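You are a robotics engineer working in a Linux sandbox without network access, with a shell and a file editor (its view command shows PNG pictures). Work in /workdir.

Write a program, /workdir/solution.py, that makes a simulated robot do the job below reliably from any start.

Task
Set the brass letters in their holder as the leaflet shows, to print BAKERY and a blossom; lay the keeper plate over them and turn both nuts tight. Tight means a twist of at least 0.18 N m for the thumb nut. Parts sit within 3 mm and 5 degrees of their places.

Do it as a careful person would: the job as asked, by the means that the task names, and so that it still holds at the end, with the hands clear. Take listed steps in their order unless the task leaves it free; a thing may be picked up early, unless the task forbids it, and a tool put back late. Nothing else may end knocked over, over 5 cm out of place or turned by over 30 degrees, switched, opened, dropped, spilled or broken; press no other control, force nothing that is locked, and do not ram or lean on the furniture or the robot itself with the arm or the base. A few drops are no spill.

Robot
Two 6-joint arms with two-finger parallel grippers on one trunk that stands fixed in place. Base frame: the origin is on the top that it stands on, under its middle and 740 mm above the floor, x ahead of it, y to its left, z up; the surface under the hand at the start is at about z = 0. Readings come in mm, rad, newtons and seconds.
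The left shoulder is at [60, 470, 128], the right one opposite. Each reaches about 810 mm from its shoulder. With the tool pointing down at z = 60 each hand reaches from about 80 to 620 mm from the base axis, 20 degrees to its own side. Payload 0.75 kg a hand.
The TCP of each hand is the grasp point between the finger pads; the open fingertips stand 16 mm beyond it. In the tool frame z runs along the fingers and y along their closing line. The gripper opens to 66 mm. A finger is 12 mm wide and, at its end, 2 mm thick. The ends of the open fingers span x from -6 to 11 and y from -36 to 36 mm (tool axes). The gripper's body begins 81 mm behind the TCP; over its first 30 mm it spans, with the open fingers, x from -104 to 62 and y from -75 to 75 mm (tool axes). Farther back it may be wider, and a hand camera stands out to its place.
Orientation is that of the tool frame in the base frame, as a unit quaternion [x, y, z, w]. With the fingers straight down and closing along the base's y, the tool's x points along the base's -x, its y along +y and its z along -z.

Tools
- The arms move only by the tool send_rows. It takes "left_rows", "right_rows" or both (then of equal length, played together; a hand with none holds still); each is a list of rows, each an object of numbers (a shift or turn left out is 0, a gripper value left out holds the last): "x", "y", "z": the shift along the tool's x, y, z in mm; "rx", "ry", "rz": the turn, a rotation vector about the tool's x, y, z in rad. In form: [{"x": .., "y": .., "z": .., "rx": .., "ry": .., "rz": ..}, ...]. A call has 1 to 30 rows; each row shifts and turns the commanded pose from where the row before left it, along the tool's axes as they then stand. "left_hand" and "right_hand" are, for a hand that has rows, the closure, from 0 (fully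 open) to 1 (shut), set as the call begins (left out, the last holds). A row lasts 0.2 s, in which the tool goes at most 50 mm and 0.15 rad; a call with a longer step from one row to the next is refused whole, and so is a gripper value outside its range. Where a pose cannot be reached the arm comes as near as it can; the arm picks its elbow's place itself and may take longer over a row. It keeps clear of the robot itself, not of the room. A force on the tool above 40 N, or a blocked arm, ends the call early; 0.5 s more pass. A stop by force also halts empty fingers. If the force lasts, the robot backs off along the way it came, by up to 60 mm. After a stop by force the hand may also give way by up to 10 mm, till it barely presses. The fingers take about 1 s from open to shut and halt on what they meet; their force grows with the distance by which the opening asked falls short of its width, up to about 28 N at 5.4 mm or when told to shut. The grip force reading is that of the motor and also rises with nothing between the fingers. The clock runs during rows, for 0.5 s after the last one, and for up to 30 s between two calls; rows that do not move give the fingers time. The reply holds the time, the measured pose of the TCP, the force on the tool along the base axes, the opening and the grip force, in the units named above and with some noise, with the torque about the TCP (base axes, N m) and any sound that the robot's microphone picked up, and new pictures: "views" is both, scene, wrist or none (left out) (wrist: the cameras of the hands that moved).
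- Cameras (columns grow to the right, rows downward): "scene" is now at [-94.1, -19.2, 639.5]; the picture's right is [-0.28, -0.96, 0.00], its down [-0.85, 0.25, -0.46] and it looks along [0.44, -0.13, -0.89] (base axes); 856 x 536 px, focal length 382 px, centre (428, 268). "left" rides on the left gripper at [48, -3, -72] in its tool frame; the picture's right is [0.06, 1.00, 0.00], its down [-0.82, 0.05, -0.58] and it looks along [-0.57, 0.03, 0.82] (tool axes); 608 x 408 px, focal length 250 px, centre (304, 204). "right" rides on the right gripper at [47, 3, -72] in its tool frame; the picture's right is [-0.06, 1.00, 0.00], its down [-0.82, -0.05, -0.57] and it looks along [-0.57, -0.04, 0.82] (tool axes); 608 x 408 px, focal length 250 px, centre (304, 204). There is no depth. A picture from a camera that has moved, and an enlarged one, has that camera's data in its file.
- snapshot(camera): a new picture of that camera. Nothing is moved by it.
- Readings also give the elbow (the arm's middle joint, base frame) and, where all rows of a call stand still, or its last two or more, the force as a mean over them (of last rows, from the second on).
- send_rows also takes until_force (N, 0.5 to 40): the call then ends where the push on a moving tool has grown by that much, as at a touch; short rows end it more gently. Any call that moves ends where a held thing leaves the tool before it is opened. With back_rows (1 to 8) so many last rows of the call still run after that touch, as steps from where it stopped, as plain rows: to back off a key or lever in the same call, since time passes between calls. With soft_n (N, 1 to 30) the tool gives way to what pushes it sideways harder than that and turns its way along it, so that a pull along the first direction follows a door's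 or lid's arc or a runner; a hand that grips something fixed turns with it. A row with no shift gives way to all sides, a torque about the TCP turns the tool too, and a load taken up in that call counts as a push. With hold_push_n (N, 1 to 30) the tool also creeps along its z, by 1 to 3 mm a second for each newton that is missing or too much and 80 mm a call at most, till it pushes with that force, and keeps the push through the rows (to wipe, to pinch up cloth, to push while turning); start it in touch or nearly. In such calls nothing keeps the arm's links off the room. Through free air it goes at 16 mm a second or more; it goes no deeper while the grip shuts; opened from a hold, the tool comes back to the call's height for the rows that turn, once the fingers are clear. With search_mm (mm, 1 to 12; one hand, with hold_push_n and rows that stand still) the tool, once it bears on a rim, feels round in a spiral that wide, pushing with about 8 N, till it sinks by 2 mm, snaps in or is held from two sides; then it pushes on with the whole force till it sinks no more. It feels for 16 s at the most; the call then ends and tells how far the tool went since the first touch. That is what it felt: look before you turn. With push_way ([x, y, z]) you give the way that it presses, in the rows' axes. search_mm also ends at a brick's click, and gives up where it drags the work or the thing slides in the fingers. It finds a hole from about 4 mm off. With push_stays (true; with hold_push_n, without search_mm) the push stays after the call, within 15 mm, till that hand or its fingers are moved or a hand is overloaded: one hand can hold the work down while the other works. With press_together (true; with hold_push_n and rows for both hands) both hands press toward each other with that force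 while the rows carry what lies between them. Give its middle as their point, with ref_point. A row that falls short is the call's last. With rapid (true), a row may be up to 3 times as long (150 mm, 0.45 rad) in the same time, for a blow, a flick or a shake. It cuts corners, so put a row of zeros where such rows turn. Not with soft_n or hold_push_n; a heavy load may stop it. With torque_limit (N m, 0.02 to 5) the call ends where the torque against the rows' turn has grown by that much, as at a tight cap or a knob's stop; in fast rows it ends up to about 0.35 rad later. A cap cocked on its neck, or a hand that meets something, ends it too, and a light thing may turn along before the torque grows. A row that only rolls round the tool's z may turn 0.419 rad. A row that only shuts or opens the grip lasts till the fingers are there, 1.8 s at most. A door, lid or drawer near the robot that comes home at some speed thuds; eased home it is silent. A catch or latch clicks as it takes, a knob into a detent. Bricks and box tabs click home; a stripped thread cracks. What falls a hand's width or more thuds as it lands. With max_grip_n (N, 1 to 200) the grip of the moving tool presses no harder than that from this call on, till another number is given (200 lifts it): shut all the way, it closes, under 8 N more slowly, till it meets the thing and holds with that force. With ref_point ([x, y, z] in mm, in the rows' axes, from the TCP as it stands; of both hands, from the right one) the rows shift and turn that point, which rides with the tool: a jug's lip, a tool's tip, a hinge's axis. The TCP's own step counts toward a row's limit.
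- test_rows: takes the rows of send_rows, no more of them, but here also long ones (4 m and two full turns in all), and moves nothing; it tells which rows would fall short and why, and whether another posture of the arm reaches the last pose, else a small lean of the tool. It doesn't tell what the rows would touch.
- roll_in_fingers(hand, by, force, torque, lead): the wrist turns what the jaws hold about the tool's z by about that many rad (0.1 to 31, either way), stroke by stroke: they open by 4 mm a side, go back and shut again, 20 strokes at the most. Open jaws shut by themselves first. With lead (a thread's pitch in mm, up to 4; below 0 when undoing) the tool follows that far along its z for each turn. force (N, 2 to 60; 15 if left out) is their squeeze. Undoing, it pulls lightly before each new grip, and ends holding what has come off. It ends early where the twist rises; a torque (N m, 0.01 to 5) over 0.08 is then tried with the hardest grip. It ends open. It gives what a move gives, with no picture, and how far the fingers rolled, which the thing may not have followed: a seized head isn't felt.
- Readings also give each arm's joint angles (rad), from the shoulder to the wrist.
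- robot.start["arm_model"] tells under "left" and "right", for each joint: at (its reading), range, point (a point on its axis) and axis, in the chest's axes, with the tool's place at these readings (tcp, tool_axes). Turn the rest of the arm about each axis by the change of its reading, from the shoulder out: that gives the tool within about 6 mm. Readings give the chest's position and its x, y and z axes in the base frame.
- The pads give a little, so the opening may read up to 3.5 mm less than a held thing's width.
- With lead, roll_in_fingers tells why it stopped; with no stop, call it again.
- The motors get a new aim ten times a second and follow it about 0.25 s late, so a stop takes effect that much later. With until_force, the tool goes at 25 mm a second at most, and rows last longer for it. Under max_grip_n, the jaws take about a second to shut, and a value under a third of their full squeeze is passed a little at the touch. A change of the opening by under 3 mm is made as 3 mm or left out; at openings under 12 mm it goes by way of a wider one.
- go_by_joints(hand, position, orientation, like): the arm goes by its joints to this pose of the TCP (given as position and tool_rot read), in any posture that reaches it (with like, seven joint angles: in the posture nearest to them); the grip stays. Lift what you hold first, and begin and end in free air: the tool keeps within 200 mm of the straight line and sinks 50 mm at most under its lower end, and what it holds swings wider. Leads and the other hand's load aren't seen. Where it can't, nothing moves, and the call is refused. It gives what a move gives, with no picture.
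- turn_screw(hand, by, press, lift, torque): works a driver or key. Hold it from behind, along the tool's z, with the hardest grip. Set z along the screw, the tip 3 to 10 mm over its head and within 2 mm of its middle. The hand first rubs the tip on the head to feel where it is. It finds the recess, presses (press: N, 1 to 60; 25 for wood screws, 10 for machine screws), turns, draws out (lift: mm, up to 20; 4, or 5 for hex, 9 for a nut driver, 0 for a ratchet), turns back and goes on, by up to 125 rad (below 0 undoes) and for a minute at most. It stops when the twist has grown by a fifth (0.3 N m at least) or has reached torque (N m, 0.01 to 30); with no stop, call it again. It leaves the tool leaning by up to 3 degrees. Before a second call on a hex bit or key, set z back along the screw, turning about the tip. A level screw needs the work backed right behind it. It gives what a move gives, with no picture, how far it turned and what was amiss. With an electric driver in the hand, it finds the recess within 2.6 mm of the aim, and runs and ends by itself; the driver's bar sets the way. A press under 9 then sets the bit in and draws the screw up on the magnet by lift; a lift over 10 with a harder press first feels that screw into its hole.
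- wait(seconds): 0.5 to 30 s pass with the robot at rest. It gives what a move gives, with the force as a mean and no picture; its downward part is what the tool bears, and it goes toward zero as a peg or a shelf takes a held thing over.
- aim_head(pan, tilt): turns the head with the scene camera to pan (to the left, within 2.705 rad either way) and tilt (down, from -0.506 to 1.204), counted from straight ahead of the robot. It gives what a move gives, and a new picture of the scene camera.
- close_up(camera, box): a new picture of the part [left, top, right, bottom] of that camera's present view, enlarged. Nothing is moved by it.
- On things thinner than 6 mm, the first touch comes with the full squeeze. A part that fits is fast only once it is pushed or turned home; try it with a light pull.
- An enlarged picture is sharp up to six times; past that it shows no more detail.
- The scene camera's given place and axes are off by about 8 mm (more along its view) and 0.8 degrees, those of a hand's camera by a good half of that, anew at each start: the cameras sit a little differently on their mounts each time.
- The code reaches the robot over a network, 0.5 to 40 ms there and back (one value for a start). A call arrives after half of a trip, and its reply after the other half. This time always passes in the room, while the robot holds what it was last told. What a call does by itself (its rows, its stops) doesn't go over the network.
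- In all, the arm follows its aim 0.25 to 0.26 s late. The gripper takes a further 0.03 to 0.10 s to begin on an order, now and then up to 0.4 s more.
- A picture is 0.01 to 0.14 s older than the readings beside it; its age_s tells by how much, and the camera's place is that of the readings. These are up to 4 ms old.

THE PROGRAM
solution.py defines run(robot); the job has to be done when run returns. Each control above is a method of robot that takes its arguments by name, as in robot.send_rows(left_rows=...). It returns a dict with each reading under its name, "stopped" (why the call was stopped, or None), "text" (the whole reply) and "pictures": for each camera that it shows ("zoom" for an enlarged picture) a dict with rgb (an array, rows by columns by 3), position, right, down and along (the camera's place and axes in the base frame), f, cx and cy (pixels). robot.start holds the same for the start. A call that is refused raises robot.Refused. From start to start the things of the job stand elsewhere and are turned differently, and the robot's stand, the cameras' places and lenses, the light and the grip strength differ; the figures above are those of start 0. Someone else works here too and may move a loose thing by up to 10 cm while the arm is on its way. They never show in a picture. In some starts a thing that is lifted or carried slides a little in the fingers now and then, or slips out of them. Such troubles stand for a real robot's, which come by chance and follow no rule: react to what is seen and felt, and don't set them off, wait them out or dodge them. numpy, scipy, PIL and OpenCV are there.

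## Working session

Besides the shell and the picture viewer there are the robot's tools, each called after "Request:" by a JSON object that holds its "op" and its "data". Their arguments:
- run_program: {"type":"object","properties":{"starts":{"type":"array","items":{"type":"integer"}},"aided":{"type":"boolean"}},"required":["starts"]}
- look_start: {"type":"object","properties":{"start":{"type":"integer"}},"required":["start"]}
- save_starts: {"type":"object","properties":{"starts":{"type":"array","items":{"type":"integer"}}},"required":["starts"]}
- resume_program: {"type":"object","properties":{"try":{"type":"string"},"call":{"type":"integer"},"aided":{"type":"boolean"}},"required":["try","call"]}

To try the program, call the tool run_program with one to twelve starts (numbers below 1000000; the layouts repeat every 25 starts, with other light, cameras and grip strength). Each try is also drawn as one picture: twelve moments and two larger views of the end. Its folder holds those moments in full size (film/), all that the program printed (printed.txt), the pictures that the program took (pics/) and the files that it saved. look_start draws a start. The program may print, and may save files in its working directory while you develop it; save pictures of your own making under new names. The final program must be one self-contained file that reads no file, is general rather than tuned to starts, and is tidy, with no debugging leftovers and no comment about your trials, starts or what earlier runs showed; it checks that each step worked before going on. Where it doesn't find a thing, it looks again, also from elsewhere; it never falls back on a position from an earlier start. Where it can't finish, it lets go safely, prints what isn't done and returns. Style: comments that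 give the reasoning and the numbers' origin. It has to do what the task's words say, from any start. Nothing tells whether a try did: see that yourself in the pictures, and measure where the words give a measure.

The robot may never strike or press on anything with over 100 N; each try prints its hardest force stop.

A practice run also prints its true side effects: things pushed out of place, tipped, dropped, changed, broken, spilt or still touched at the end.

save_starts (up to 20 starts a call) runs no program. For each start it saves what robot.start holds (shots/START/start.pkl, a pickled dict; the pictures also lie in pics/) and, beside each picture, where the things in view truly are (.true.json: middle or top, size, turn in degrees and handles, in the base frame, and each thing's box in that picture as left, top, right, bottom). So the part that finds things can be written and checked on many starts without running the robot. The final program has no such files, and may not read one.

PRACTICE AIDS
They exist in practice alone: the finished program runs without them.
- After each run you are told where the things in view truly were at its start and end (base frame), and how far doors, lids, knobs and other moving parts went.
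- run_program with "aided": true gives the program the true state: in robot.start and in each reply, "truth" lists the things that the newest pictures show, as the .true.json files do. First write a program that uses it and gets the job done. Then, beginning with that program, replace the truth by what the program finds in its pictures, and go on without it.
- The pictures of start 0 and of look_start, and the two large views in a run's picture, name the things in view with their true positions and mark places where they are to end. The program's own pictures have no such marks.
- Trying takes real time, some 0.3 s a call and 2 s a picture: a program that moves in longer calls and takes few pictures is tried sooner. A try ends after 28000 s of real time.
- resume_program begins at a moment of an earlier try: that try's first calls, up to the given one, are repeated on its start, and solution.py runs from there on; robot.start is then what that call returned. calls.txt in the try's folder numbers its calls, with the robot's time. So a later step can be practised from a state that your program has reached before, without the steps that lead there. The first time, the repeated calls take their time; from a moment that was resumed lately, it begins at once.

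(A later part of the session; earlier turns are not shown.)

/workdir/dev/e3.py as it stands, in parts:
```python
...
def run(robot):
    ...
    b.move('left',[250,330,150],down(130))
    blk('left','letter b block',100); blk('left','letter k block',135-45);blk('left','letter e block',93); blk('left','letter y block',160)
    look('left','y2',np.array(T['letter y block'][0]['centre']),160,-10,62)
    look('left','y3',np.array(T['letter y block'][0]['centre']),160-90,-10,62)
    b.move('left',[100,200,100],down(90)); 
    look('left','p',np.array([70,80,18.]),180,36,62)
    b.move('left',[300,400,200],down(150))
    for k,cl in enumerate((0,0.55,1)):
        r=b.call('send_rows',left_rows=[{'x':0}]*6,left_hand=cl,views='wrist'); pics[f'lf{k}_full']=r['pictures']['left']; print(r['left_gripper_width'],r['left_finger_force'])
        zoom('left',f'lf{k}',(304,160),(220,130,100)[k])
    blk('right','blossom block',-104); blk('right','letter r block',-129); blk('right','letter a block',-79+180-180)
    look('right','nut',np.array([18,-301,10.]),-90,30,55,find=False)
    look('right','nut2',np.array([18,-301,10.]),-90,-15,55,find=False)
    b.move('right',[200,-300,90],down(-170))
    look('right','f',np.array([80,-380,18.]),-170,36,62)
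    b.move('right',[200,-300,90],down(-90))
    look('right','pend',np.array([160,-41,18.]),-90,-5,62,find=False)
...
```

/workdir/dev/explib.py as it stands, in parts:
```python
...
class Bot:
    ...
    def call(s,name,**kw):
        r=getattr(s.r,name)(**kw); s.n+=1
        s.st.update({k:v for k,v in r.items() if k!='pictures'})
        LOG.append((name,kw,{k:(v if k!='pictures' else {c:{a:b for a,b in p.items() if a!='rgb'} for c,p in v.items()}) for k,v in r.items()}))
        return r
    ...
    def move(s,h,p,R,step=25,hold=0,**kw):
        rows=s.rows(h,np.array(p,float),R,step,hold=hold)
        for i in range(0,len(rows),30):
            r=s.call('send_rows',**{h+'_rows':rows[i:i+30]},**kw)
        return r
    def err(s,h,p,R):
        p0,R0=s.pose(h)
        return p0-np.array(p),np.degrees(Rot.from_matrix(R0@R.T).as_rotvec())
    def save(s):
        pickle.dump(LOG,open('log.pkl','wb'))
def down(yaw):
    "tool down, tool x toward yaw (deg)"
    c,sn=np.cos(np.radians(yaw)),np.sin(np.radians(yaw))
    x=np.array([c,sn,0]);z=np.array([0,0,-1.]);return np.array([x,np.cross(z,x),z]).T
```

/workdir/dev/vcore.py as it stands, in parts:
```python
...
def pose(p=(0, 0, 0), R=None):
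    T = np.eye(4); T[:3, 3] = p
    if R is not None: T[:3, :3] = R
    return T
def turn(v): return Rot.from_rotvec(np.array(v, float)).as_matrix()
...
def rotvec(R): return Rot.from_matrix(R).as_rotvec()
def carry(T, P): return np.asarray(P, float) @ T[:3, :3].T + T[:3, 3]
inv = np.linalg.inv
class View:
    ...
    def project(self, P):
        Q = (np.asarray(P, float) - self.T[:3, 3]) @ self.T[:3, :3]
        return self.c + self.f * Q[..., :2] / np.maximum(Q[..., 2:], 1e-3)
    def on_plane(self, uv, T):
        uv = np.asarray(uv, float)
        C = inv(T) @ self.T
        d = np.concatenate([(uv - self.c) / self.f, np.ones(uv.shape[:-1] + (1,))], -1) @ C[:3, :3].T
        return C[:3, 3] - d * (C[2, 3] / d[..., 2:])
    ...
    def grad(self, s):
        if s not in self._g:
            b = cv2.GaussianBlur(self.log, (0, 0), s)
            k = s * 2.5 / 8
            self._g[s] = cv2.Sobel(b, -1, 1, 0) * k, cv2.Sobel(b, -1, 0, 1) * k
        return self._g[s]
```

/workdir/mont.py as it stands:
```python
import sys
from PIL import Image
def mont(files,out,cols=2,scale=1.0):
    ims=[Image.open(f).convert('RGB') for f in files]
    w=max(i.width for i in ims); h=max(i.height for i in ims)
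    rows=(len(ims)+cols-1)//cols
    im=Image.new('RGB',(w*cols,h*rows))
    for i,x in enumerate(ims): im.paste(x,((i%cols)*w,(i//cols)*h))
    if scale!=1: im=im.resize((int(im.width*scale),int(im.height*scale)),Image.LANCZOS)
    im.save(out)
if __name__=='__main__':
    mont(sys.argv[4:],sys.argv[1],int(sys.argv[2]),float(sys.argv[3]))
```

```bash
cd /workdir; cat > dev/geo6.py <<'E'
exec(open('dev/vcore.py').read())
import pickle
from PIL import Image
np.set_printoptions(precision=2,suppress=True,linewidth=200)
tiles=[]
for s in (0,1,2,3,5,15):
  d=pickle.load(open(f'shots/{s}/start.pkl','rb'))
  for h in ('left','right'):
    v=View(d['pictures'][h]); Tt=pose(d[h+'_position'],Rot.from_quat(d[h+'_tool_rot']).as_matrix())
    C=inv(Tt)@v.T
    if s<3: print(s,h,C[:3,3],C[:3,:3].T.ravel())
    t=cv2.resize(v.rgb[120:240,160:460],None,fx=2,fy=2,interpolation=cv2.INTER_CUBIC)
    for P in [(x,y,16) for x in (-6,6) for y in (-33,33)]:
        u=(v.project(carry(Tt,np.array(P)))+0.5-[160,120])*2; cv2.circle(t,(int(u[0]),int(u[1])),2,(255,0,0),-1)
    tiles.append((255*(t/255)**0.7).astype(np.uint8))
Image.fromarray(np.vstack([np.hstack(tiles[i:i+3]) for i in range(0,12,3)])).save('pics/m.png')
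E
python3 dev/geo6.py
```

```text
0 left [ 47.78  -2.44 -71.5 ] [ 0.06  1.    0.   -0.82  0.05 -0.58 -0.57  0.03  0.82]
0 right [ 47.54   3.39 -71.19] [-0.06  1.    0.   -0.82 -0.05 -0.58 -0.57 -0.04  0.82]
1 left [ 47.52  -3.14 -71.42] [ 0.06  1.    0.   -0.82  0.05 -0.58 -0.57  0.03  0.82]
1 right [ 47.34   2.63 -71.39] [-0.06  1.    0.   -0.82 -0.05 -0.57 -0.57 -0.04  0.82]
2 left [ 47.24  -2.73 -71.59] [ 0.06  1.   -0.   -0.82  0.05 -0.58 -0.58  0.04  0.82]
2 right [ 47.17   2.64 -71.01] [-0.06  1.   -0.   -0.82 -0.05 -0.58 -0.58 -0.04  0.82]
```

View /workdir/pics/m.png

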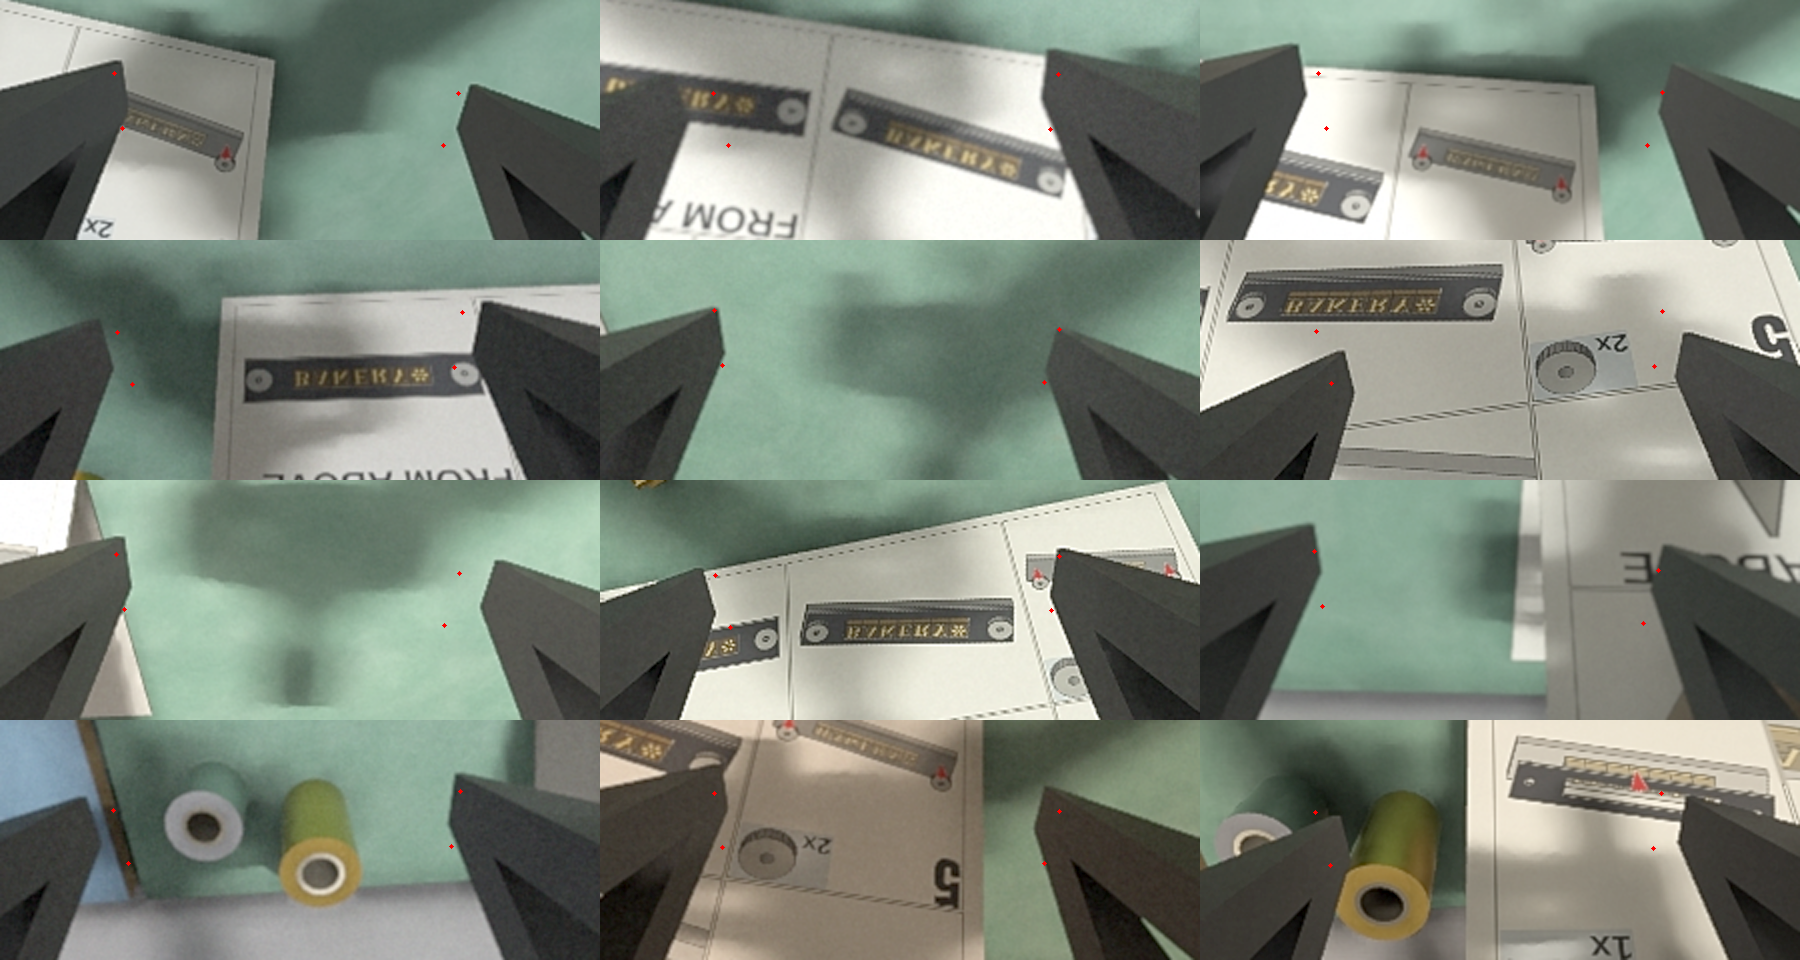

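```bash
cd /workdir; cat >> dev/vcore.py <<'E'

# Edge kinds: weights on the log-RGB gradient that give a positive answer when
# the edge is crossed from the inside of the outline to its outside.
BRIGHT = (-0.2, -0.35, -0.45)
DARK = (0.33, 0.34, 0.33)
METAL = (0.8, 0.0, -0.8)
ANY = (0.0, 0.0, 0.0)

class Edges:
    def __init__(self, parts):
        P, D, K, F, I = [], [], [], [], []
        for i, (pts, kind, closed, step, facing) in enumerate(parts):
            pts = np.asarray(pts, float)
            for a, b in zip(pts, np.roll(pts, -1, 0) if closed else pts[1:]):
                length = np.linalg.norm(b - a)
                n = max(1, int(round(length / step)))
                P += [a + (b - a) * (k + 0.5) / n for k in range(n)]
                D += [(b - a) / length] * n
                K += [kind] * n
                F += [facing] * n
                I += [i] * n
        self.P, self.D, self.K, self.F, self.I = (np.array(x) for x in (P, D, K, F, I))

def edge_points(view, E, T, reach, hidden=None):
    P = carry(T, E.P)
    uv = view.project(P)
    t = view.project(P + 0.05 * E.D @ T[:3, :3].T) - uv
    size = np.linalg.norm(t, axis=1)
    n = np.stack([-t[:, 1], t[:, 0]], 1) / (size[:, None] + 1e-9)
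    ray = P - view.T[:3, 3]
    depth = ray @ view.T[:3, 2]
    ok = (depth > 20) & (size > 0.012 * view.f / np.maximum(depth, 20))
    ok &= ((E.F @ T[:3, :3].T) * ray).sum(1) <= -0.12 * np.linalg.norm(ray, axis=1) * np.linalg.norm(E.F, axis=1)
    ok &= (uv > 3).all(1) & (uv[:, 0] < view.w - 4) & (uv[:, 1] < view.h - 4)
    if hidden is not None:
        i = np.flatnonzero(ok)
        ok[i] = hidden[uv[i, 1].astype(int), uv[i, 0].astype(int)] == 0
    i = np.flatnonzero(ok)
    if len(i) < 8:
        return None
    d = np.arange(-reach, reach + 0.1, 0.5)
    S = (uv[i, None] + d[:, None] * n[i, None]).astype(np.float32)
    gx, gy = (cv2.remap(g, S[..., 0], S[..., 1], cv2.INTER_CUBIC) for g in view.grad(1.0))
    across = gx * n[i, 0, None, None] + gy * n[i, 1, None, None]
    along = gy * n[i, 0, None, None] - gx * n[i, 1, None, None]
    signed = np.abs(E.K[i]).sum(1)[:, None] > 0
    r = np.where(signed, (across * E.K[i, None]).sum(2), np.sqrt((across ** 2).mean(2)))
    s = np.where(signed, np.abs((along * E.K[i, None]).sum(2)), np.sqrt((along ** 2).mean(2)))
    a, b, c = r[:, :-2], r[:, 1:-1], r[:, 2:]
    peak = (b > a) & (b >= c) & (b > 0.02)
    at = d[1:-1] + 0.25 * (a - c) / np.minimum(a - 2 * b + c, -1e-9) * peak
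    strength = peak * b ** 2 / (b ** 2 + 0.1 ** 2 + 4 * s[:, 1:-1] ** 2)
    return i, uv[i], n[i], at, strength, view.f / depth[i]

def fit(view, E, T, spread, slack=2.0, hidden=None, prior=None):
    prior = T if prior is None else prior
    W = np.diag(1 / np.array(spread, float) ** 2) if np.ndim(spread) == 1 else np.linalg.inv(spread)
    T = T.copy()
    scale = np.median(view.f / np.maximum((carry(T, E.P) - view.T[:3, 3]) @ view.T[:3, 2], 60))
    sigma = max(1.0, slack * scale)
    while True:
        got = edge_points(view, E, T, np.ceil(2.5 * sigma + 1), hidden)
        if got is None:
            return T, 0.0, None
        i, uv, n, at, strength, mag = got
        J = np.empty((len(i), 6))
        for k in range(6):
            J[:, k] = ((view.project(carry(T @ nudge(np.eye(6)[k] * 1e-4), E.P[i])) - uv) * n).sum(1) * 1e4
        off = inv(prior) @ T
        off = np.r_[off[:3, 3], rotvec(off[:3, :3])]
        x = np.zeros(6)
        for _ in range(4):
            like = strength * np.exp(-0.5 * ((at - (J @ x)[:, None]) / sigma) ** 2)
            best = like.argmax(1)
            w, d = like[np.arange(len(i)), best], at[np.arange(len(i)), best]
            H = (J.T * w) @ J / (2 * sigma) ** 2 + W
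            x = np.linalg.solve(H, (J.T * w) @ d / (2 * sigma) ** 2 - W @ off)
        T = T @ nudge(x)
        if sigma <= 0.71:
            hit = (strength * (np.abs(at - (J @ x)[:, None]) < 1.3)).max(1)
            return T, float(np.mean(hit > 0.25)), dict(i=i, pts=uv + n * d[:, None], n=n, w=w, hit=hit, cov=np.linalg.inv(H))
        sigma = max(0.7, sigma * 0.65)

def nudge(x): return pose(x[:3], turn(x[3:]))
E
cat > dev/geo7.py <<'E'
exec(open('dev/vcore.py').read())
import pickle
from PIL import Image
from scipy.optimize import least_squares
np.set_printoptions(precision=3,suppress=True,linewidth=200)
views=[];M={'left':[],'right':[]}
for s in range(40):
  d=pickle.load(open(f'shots/{s}/start.pkl','rb'))
  for h in ('left','right'):
    v=View(d['pictures'][h]); Tt=pose(d[h+'_position'],Rot.from_quat(d[h+'_tool_rot']).as_matrix())
    M[h].append(inv(Tt)@v.T); views.append((s,h,v,d[h+'_gripper_width']))
for h in M:
    m=np.mean(M[h],0); u,_,vt=np.linalg.svd(m[:3,:3]); m[:3,:3]=u@vt; print(h,m[:3,3],rotvec(m[:3,:3]),np.std(M[h],0)[:3,3]); M[h]=m
for s,h,v,w in views: v.T=M[h].copy()
# rough model from symmetric triangulation in start 2 left
v=views[4][2]
def tri(uL,uR):
    f=lambda P: np.r_[v.project(P*[1,-1,1])-uL,v.project(P)-uR]
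    return least_squares(f,[0,35,10]).x
t=lambda x,y:np.array([(x-600)/2+160-.5,(y-240)/2+120-.5])
A=tri(t(717,307),t(1061,327)); B=tri(t(725,350),t(1049,370)); A2=tri(t(600,340),t(1184,373)); B2=tri(t(682,478),t(1078,500))
def model(A,B,A2,B2):
    p=np.array([A2,A,B,B2]); q=p*[1,-1,1]
    return p,q
def edges(p,q):
    z=(0,0,0)
    return Edges([(p[k:k+2],DARK,False,(1,.4,1)[k],z) for k in range(3)]+[(q[k:k+2][::-1],DARK,False,(1,.4,1)[k],z) for k in range(3)])
x=np.r_[A,B,A2,B2]; print(x.reshape(4,3))
for it in range(2):
    p,q=model(*x.reshape(4,3)); E=edges(p,q); obs=[]
    for s,h,v,w in views:
        best=None
        for dx in (-3,0,3):
          for dy in (-3,0,3):
            r=fit(v,E,pose((dx,dy,0)),[4,4,4,.01,.01,.01],2.0,prior=np.eye(4))
            if best is None or r[1]>best[1]: best=r
        obs.append(best)
    good=[k for k,o in enumerate(obs) if o[1]>0.8]; print(len(good),np.median([o[1] for o in obs]))
    Ts=np.array([np.r_[obs[k][0][:3,3],rotvec(obs[k][0][:3,:3])] for k in good]); print('mean',Ts.mean(0),'sd',Ts.std(0))
    def res(y):
        p,q=model(*y[:12].reshape(4,3)); L=[p[k:k+2] for k in range(3)]+[q[k:k+2] for k in range(3)]; r=[]
        for j,k in enumerate(good):
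            v=views[k][2]; o=obs[k][2]; T=nudge(y[12+6*j:18+6*j]); uv=v.project(carry(T,np.array(L)))
            d=uv[:,1]-uv[:,0]; n=np.stack([-d[:,1],d[:,0]],1); n/=np.linalg.norm(n,axis=1)[:,None]; I=E.I[o['i']]
            r.append(((o['pts']-uv[I,0])*n[I]).sum(1)*o['w']); r.append(y[12+6*j:18+6*j]/[3,3,3,.007,.007,.007]*0.5)
        r.append((y[6:12]-x[6:12])*0.05)
        return np.concatenate(r)
    from scipy.sparse import lil_matrix
    n=[len(obs[k][2]['i'])+6 for k in good]; S=lil_matrix((sum(n)+6,12+6*len(good)),dtype=int); S[:,:12]=1; a=0
    for j,m in enumerate(n): S[a:a+m,12+6*j:18+6*j]=1; a+=m
    sol=least_squares(res,np.r_[x,Ts.ravel()],jac_sparsity=S,x_scale=np.r_[np.ones(12),np.tile([1,1,1,.01,.01,.01],len(good))],max_nfev=30,tr_options=dict(atol=1e-10,btol=1e-10))
    x=sol.x[:12]; print(x.reshape(4,3),np.std(sol.fun)); Z=sol.x[12:].reshape(-1,6); print(Z.mean(0),Z.std(0))
    for h in ('left','right'): print(h,Z[[views[k][1]==h for k in good]].mean(0))
E
time python3 dev/geo7.py
```

```text
left [ 47.549  -2.815 -71.52 ] [-0.49  -0.462  1.459] [0.312 0.355 0.192]
right [ 47.494   2.908 -71.077] [-0.469 -0.498  1.575] [0.595 0.456 0.758]
[[  9.587  30.859  10.935]
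 [  2.969  29.274   7.058]
 [ 19.526  33.61  -21.254]
 [-15.061  35.184  -7.375]]
32 0.7884615384615384
mean [ 0.374 -0.486 -0.132 -0.    -0.003  0.001] sd [2.41  2.833 3.621 0.006 0.008 0.005]
[[ 25.231  18.194 -22.721]
 [ 20.31   17.82  -23.632]
 [ 25.74   18.969 -24.942]
 [ 11.443  20.781 -34.044]] 0.1418792394764052
[ 0.095 -0.355 -0.086 -0.    -0.     0.001] [1.533 2.13  2.204 0.004 0.004 0.006]
left [ 0.309 -1.552 -0.243 -0.001  0.001  0.003]
right [-0.147  1.002  0.091  0.001 -0.001 -0.001]
33 0.7758620689655172
mean [ 0.127 -0.016 -0.018 -0.    -0.003  0.001] sd [1.757 2.187 2.183 0.002 0.001 0.003]
[[ 32.684  12.036 -39.069]
 [ 29.217  11.905 -39.372]
 [ 30.322   7.193 -30.206]
 [ 27.224  12.537 -43.324]] 0.1296175242591082
[ 0.056 -0.028 -0.039 -0.001 -0.     0.001] [1.191 2.217 1.433 0.003 0.001 0.003]
left [ 0.115 -1.924  0.136 -0.001 -0.     0.002]
right [-0.007  1.987 -0.225  0.     0.     0.   ]
real	0m15.828s
user	0m14.899s
sys	0m0.885s
```

```bash
cd /workdir; python3 - <<'E'
s=open('dev/geo7.py').read()
s=s[:s.index('x=np.r_[A,B,A2,B2]')]
s+='''
def ony(u,y):
    Ty=pose((0,y,0),turn([np.pi/2,0,0])); return carry(Ty,v.on_plane(u,Ty))
x=np.r_[ony(t(1061,327),34),ony(t(1049,370),33),ony(t(1184,373),48),ony(t(1078,500),35)]; print(x.reshape(4,3))
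pics=pickle.load(open('runs/007_start10/pics.pkl','rb'))
groups=[[(v,w)] for s,h,v,w in views]
for h in ('left','right'):
    g=[]
    for k,w in ((0,65.9),(1,30.1)):
        for suf in ('_full',''):
            v=View(pics[f'{h[0]}f{k}{suf}']); v.T=M[h].copy(); g.append((v,w))
    groups.append(g)
def mod(x,w):
    p,q=model(*x.reshape(4,3)); d=np.array([0,(w-66)/2,0]); return p+d,q-d
for it in range(3):
    obs=[];Ts=[];hs=[]
    for gi,g in enumerate(groups):
        o=[]
        for v,w in g:
            E=edges(*mod(x,w)); best=None
            for dx in (-3,0,3):
              for dy in (-3,0,3):
                r=fit(v,E,pose((dx,dy,0)),[4,4,4,.01,.01,.01],1.5,prior=np.eye(4))
                if best is None or r[1]>best[1]: best=r
            if best[1]>(0.75 if len(g)==1 else 0.5): o.append((v,w,E,best))
            if len(g)>1: print(round(best[1],2),best[0][:3,3],end=' ')
        if o: obs.append(o); T=o[0][3][0]; Ts.append(np.r_[T[:3,3],rotvec(T[:3,:3])]); hs.append(views[gi][1] if gi<80 else '')
    print(len(obs)); Ts=np.array(Ts)
    def res(y,split=False):
        R=[]
        for j,g in enumerate(obs):
          r=[]
          for v,w,E,b in g:
            p,q=mod(y[:12],w); L=[p[k:k+2] for k in range(3)]+[q[k:k+2] for k in range(3)]
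            o=b[2]; T=nudge(y[12+6*j:18+6*j]); uv=v.project(carry(T,np.array(L)))
            d=uv[:,1]-uv[:,0]; n=np.stack([-d[:,1],d[:,0]],1); n/=np.linalg.norm(n,axis=1)[:,None]; I=E.I[o['i']]
            r.append(((o['pts']-uv[I,0])*n[I]).sum(1)*o['w']*(3 if len(g)>1 else 1))
          r.append(y[12+6*j:18+6*j]/[3,3,3,.007,.007,.007]*0.3); R.append(np.concatenate(r))
        if split: return [len(r) for r in R]
        R.append([(np.linalg.norm(y[6:9]-y[0:3])-30)*5,(np.linalg.norm(y[9:12]-y[3:6])-25)*5])
        return np.concatenate(R)
    y=np.r_[x,Ts.ravel()]; n=res(y,True)
    for k in range(8):
        r0=res(y); J=np.zeros((len(r0),len(y)))
        for a in range(12): J[:,a]=(res(y+1e-5*np.eye(len(y))[a])-r0)/1e-5
        for a in range(6):
            d=np.zeros(len(y)); d[12+a::6]=1e-6; c=(res(y+d)-r0)/1e-6; o=0
            for j,m in enumerate(n): J[o:o+m,12+6*j+a]=c[o:o+m]; o+=m
        y=y-np.linalg.solve(J.T@J+1e-4*np.eye(len(y)),J.T@r0)
    x=y[:12]; print(x.reshape(4,3),np.std(r0)); Z=y[12:].reshape(-1,6); print(Z.mean(0),Z.std(0))
    for h in ('left','right'): print(h,Z[[k==h for k in hs]].mean(0))
    print(Z[-2:])
'''
open('dev/geo7b.py','w').write(s)
E
time python3 dev/geo7b.py
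```

```text
left [ 47.549  -2.815 -71.52 ] [-0.49  -0.462  1.459] [0.312 0.355 0.192]
right [ 47.494   2.908 -71.077] [-0.469 -0.498  1.575] [0.595 0.456 0.758]
[[  5.974  34.     18.578]
 [ -2.456  33.     16.01 ]
 [  8.311  48.     -1.496]
 [-15.101  35.     -7.934]]
0.71 [ 2.335 -1.781 -0.499] 0.52 [ 2.62  -1.627 -0.206] 0.74 [ 1.533 -1.632  0.785] 0.54 [ 1.47  -1.685  1.456] 0.72 [2.518 4.898 6.021] 0.48 [2.372 4.94  6.208] 0.51 [2.807 4.461 4.18 ] 0.38 [2.259 4.661 5.916] 35
[[  8.984  33.252  15.725]
 [ -0.06   32.57   13.954]
 [ 13.332  47.438 -10.349]
 [-11.545  35.486  -8.06 ]] 0.24601960198635492
[ 0.01   0.122  0.01   0.003 -0.     0.002] [3.197 2.781 3.852 0.009 0.006 0.007]
left [ 0.308 -0.541 -0.128  0.003 -0.     0.003]
right [-0.411  0.809 -0.344  0.002 -0.001  0.   ]
[[ 0.082 -1.662  0.717  0.001  0.014  0.009]
 [ 0.186  4.879  6.894 -0.001  0.001 -0.   ]]
0.83 [ 0.148 -1.866  0.327] 0.62 [ 0.397 -1.709  0.685] 0.98 [ 0.434 -1.701 -0.426] 0.76 [ 0.131 -1.71   0.808] 0.85 [0.256 4.861 6.747] 0.6 [0.189 4.886 6.99 ] 0.52 [ 4.404  3.027 -3.303] 0.64 [0.34  4.886 6.503] 66
[[  9.072  33.413  16.675]
 [ -0.441  32.59   14.485]
 [ 13.186  48.22   -9.091]
 [-11.046  36.586  -7.798]] 0.7656268898923583
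[ 0.005 -0.054  0.014 -0.    -0.     0.   ] [3.32  2.845 4.036 0.01  0.007 0.008]
left [ 0.27  -0.516  0.054  0.006 -0.     0.004]
right [-0.336  0.465 -0.293 -0.007 -0.    -0.004]
[[-0.336 -1.405  0.31   0.012  0.019  0.016]
 [-0.226  4.364  6.502 -0.026 -0.003 -0.016]]
0.96 [-0.225 -1.679 -0.04 ] 0.79 [-0.244 -1.785  0.265] 0.93 [-0.445 -1.704  0.285] 0.63 [-0.436 -1.72   0.837] 0.92 [-0.208  4.929  6.591] 0.82 [-0.476  4.994  6.599] 0.63 [ 3.088  3.373 -1.318] 0.4 [ 3.513  3.192 -2.722] 75
[[  8.575  33.513  16.365]
 [ -0.182  32.252  12.971]
 [ 12.625  48.5    -9.306]
 [-15.005  38.461  -6.179]] 0.5040696524293341
[-0.004 -0.017  0.034  0.     0.     0.   ] [3.408 2.978 3.947 0.017 0.007 0.013]
left [ 0.414 -0.353  0.345  0.012 -0.     0.008]
right [-0.49   0.307 -0.553 -0.012  0.    -0.008]
[[ 0.063 -1.647  0.813  0.001  0.016  0.009]
 [ 0.117  3.707  7.071 -0.052 -0.008 -0.032]]
real	0m19.962s
user	0m21.260s
sys	0m0.864s
```

```bash
cd /workdir; cat >> dev/geo7b.py <<'E'
x=np.array([8.9,33.4,16.3,-0.2,32.6,14.3,13.2,48,-9.5,-11.2,36,-8.0])
tiles=[]
for g in groups[-2:]:
    T=fit(g[0][0],edges(*mod(x,66)),pose((0,3,3)) if tiles else np.eye(4),[4,4,4,.007,.007,.007],2,prior=np.eye(4))[0]
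    for v,w in g:
        im=(255*(v.rgb/255)**0.6).astype(np.uint8).copy()
        for p in mod(x,w): cv2.polylines(im,[np.int32(v.project(carry(T,p))*16)],False,(255,0,0),1,cv2.LINE_AA,4)
        tiles.append(im)
Image.fromarray(np.vstack([np.hstack([tiles[1],tiles[3],tiles[2]]),np.hstack([tiles[5],tiles[7],tiles[6]])])).save('pics/m.png')
E
sed -i 's/^for it in range(3):/for it in range(0):/' dev/geo7b.py; python3 dev/geo7b.py >/dev/null
```

```text
(no output)
```

View /workdir/pics/m.png

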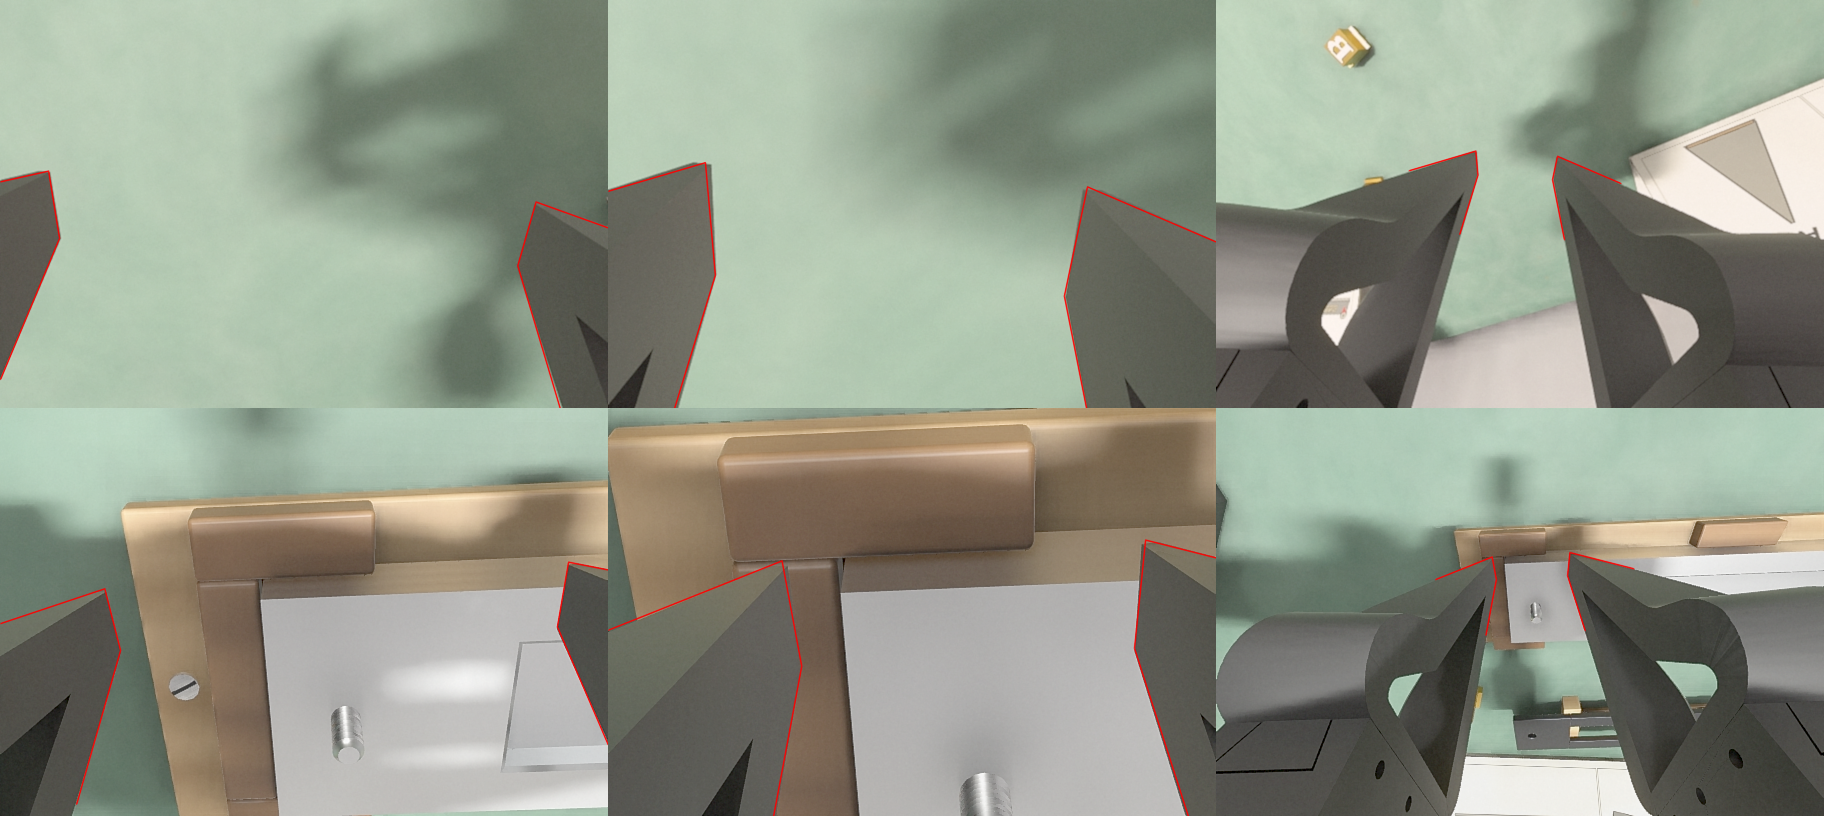

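```bash
cd /workdir; cat > dev/e4.py <<'E'
from PIL import Image
import cv2
def proj(c,P):
    d=np.array(P)-c['position']; return np.array([c['cx']+c['f']*d@c['right']/(d@c['along']),c['cy']+c['f']*d@c['down']/(d@c['along'])])
def base_rows(R,steps):
    return [dict(zip('xyz',map(float,R.T@np.array(s,float)))) for s in steps]
def run(robot):
    b=Bot(robot)
    T={}
    for t in robot.start['truth']: T.setdefault(t['name'],[]).append(t)
    pics={}
    def zoom(h,name,uv,w):
        hh=w*408/608
        u=np.clip(uv[0],w/2,608-w/2); v=np.clip(uv[1],hh/2,408-hh/2)
        r=b.call('close_up',camera=h,box=[u-w/2,v-hh/2,u+w/2,v+hh/2]); pics[name]=r['pictures']['zoom']; pics[name]['tool']=b.pose(h); pics[name]['w']=b.st[h+'_gripper_width']; pics[name]['q']=b.st[h+'_joint angles']
    def look(h,name,P,yaw,off,z,w=150):
        R=down(yaw); p=np.array([P[0],P[1],z])-R[:,0]*off
        b.move(h,p,R); r=b.move(h,p,R)
        p,R=b.pose(h); C=Rot.from_rotvec([-0.469,-0.498,1.575]).as_matrix()
        d=C.T@(R.T@(np.array(P)-p)-[47.5,2.9,-71.3])
        zoom(h,name,np.array([304,204])+249.5*d[:2]/d[2],w)
    b.move('left',[300,470,220],down(180))
    h='right'
    b.move(h,[300,-330,150],down(-90))
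    for k,cl in enumerate((0,0.3,0.55,0.8,0)):
        b.call('send_rows',right_rows=[{'x':0}]*6,right_hand=cl); zoom(h,f'fing{k}',(304,175),290)
    P=np.array(T['letter r block'][0]['centre'])
    for k,yaw in enumerate((-39,-84,-129,-174,-219)): look(h,f'r{k}',P,yaw,-15 if k%2 else -35,62,140)
    P=np.array(T['thumb nut'][1]['centre'])
    b.move(h,[100,-300,80],down(-90))
    for k,(yaw,off) in enumerate(((-90,-30),(-90,10))): look(h,f'nut{k}',P,yaw,off,50,150)
    b.move(h,[200,-250,90],down(-90))
    for k,(y,z) in enumerate(((-215,120),(-215,70),(-170,55),(-110,55),(-55,55))):
        look(h,f'hold{k}',[160,y,20],-90,0,z,608); zoom(h,f'hold{k}z',(304,150),304)
    # repeatability of different approaches
    R=down(-90); p=np.array([160,-110,55.])
    b.move(h,p,R); b.move(h,p,R)
    rng=np.random.default_rng(0)
    for mode in ('plain','diag','diag','shake','shake2'):
        aim=np.zeros(3); out=[]
        for k in range(10):
            new=rng.uniform(-2,2,3); d=new-aim; aim=new
            if mode=='plain': steps=[d,(0,0,0)]
            if mode=='diag': u=np.array([7,7,12.]); steps=[d+u,(0,0,0),-u/2,-u/4,-u/4,(0,0,0)]
            if mode.startswith('shake'):
                u=np.array([1,1,1.6]); A=[0,5,-4,3.2,-2.5,2,-1.5,1,-0.5,0] if mode=='shake' else [0,5,5,-4,-4,3.3,3.3,-2.7,-2.7,2.2,2.2,-1.7,-1.7,1.2,1.2,-0.6,-0.6,0]
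                steps=[d]+[u*x for x in np.diff(A)]+[(0,0,0)]
            b.call('send_rows',right_rows=base_rows(R,steps)); e=b.err(h,p+aim,R); out.append(np.r_[e[0],e[1]])
        b.call('send_rows',right_rows=base_rows(R,[-aim]))
        print(mode,np.mean(out,0),np.std(out,0))
    b.move(h,[200,-200,90],down(-180)); 
    for k,(y,z) in enumerate(((-215,120),(-170,55),(-110,55),(-55,55),(0,100))):
        look(h,f'holdb{k}',[160,y,20],-260,0,z,608)
    b.move(h,[250,-200,90],down(-180)); 
    P=np.array(T['keeper plate'][0]['centre'])
    for k,(y,z,yaw) in enumerate(((0,120,-90),(0,60,-90),(-95,60,-90),(-95,60,-180))):
        look(h,f'keep{k}',P+[0,y,0],yaw,-10*(k==3),z,608 if k<2 else 300)
    for k,v in pics.items(): Image.fromarray(v['rgb']).save('z_'+k+'.png')
    pickle.dump(pics,open('pics.pkl','wb'))
E
cat dev/explib.py dev/e4.py > solution.py
```

```text
(no output)
```

Request:
{"op": "run_program", "data": {"starts": [35], "aided": true}}

```text
start 35: the program ran to its end; ended at 198 s after 141 calls; force stops 0; side effects: none; picture: runs/008_start35/film.png
truly, at the start (base frame, mm): letter b block middle [202.0, 290.0, 12.0], turned 10.0 degrees; letter a block middle [36.0, -158.0, 12.0], turned 11.0 degrees; letter k block middle [83.0, 206.0, 12.0], turned -45.0 degrees; letter e block middle [99.0, 160.0, 12.0], turned -87.0 degrees; letter r block middle [193.0, -299.0, 12.0], turned 141.0 degrees; letter y block middle [265.0, 132.0, 12.0], turned -110.0 degrees; blossom block middle [258.0, -272.0, 12.0], turned -14.0 degrees; keeper plate middle [293.0, -114.0, 17.0], turned -89.0 degrees; thumb nut middle [79.0, -49.0, 5.0], turned 31.0 degrees; thumb nut middle [18.0, -301.0, 5.0], turned -155.0 degrees;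 leaflet middle [473.0, -109.0, 133.0], turned -96.0 degrees; keeper rest middle [293.0, -114.0, 7.0], turned -89.0 degrees; type holder middle [160.0, -110.0, 20.0], turned -90.0 degrees; letter p block middle [70.0, 80.0, 12.0], turned -86.0 degrees; letter f block middle [80.0, -380.0, 12.0], turned -85.0 degrees; gold foil reel middle [560.0, -440.0, 50.0], turned 90.0 degrees
truly, at the end (base frame, mm): letter b block middle [202.0, 290.0, 12.0], turned 10.0 degrees; letter a block middle [36.0, -158.0, 12.0], turned 11.0 degrees; letter k block middle [83.0, 206.0, 12.0], turned -45.0 degrees; letter e block middle [99.0, 160.0, 12.0], turned -87.0 degrees; letter r block middle [193.0, -299.0, 12.0], turned 141.0 degrees; letter y block middle [265.0, 132.0, 12.0], turned -110.0 degrees; blossom block middle [258.0, -272.0, 12.0], turned -14.0 degrees; keeper plate middle [293.0, -114.0, 17.0], turned -89.0 degrees; thumb nut middle [79.0, -49.0, 5.0], turned 31.0 degrees; thumb nut middle [18.0, -301.0, 5.0], turned -155.0 degrees; keeper rest middle [293.0, -114.0, 7.0], turned -89.0 degrees; type holder middle [160.0, -110.0, 20.0], turned -90.0 degrees; leaflet middle [473.0, -109.0, 133.0], turned -96.0 degrees; letter f block middle [80.0, -380.0, 12.0], turned -85.0 degrees; cake slice blank right side middle [217.0, 643.0, 1.0], turned to -0.0 degrees (shut 90.0, open 0.0); cake slice blank right ear middle [109.0, 610.0, 1.0], turned to -0.0 degrees (shut 107.0, open 0.0)
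truly, parts that move: cake slice blank right side turns from 90 (shut) to 0 (open) degrees: -0 at the start, -0 to -0 on the way, -0 at the end; cake slice blank right ear turns from 107 (shut) to 0 (open) degrees: -0 at the start, -0 to -0 on the way, -0 at the end
plain [ 1.81 -2.52 -0.26  0.02  0.05 -0.05] [1.65 1.39 1.3  0.18 0.07 0.07]
diag [ 4.38 -0.89  2.01  0.5  -0.1  -0.16] [0.45 0.45 0.93 0.11 0.05 0.  ]
diag [ 3.57 -1.9   1.54  0.41 -0.03 -0.16] [0.54 0.62 1.2  0.17 0.06 0.  ]
shake [ 0.58 -4.02  1.33  0.27 -0.02 -0.15] [0.59 0.42 1.23 0.2  0.06 0.03]
shake2 [-0.17 -4.15  1.2   0.28  0.03 -0.14] [0.57 0.67 1.25 0.19 0.08 0.04]
```

```bash
cd /workdir/runs/008_start35; python3 ../../mont.py ../../pics/m.png 3 1 z_{r0,r1,r2,r4,nut0,nut1,keep0,keep2,keep3}.png;  python3 ../../mont.py ../../pics/m2.png 3 1 z_{hold0,hold2,hold2z,hold4,holdb0,holdb1,holdb2,holdb3,holdb4}.png
```

```text
(no output)
```

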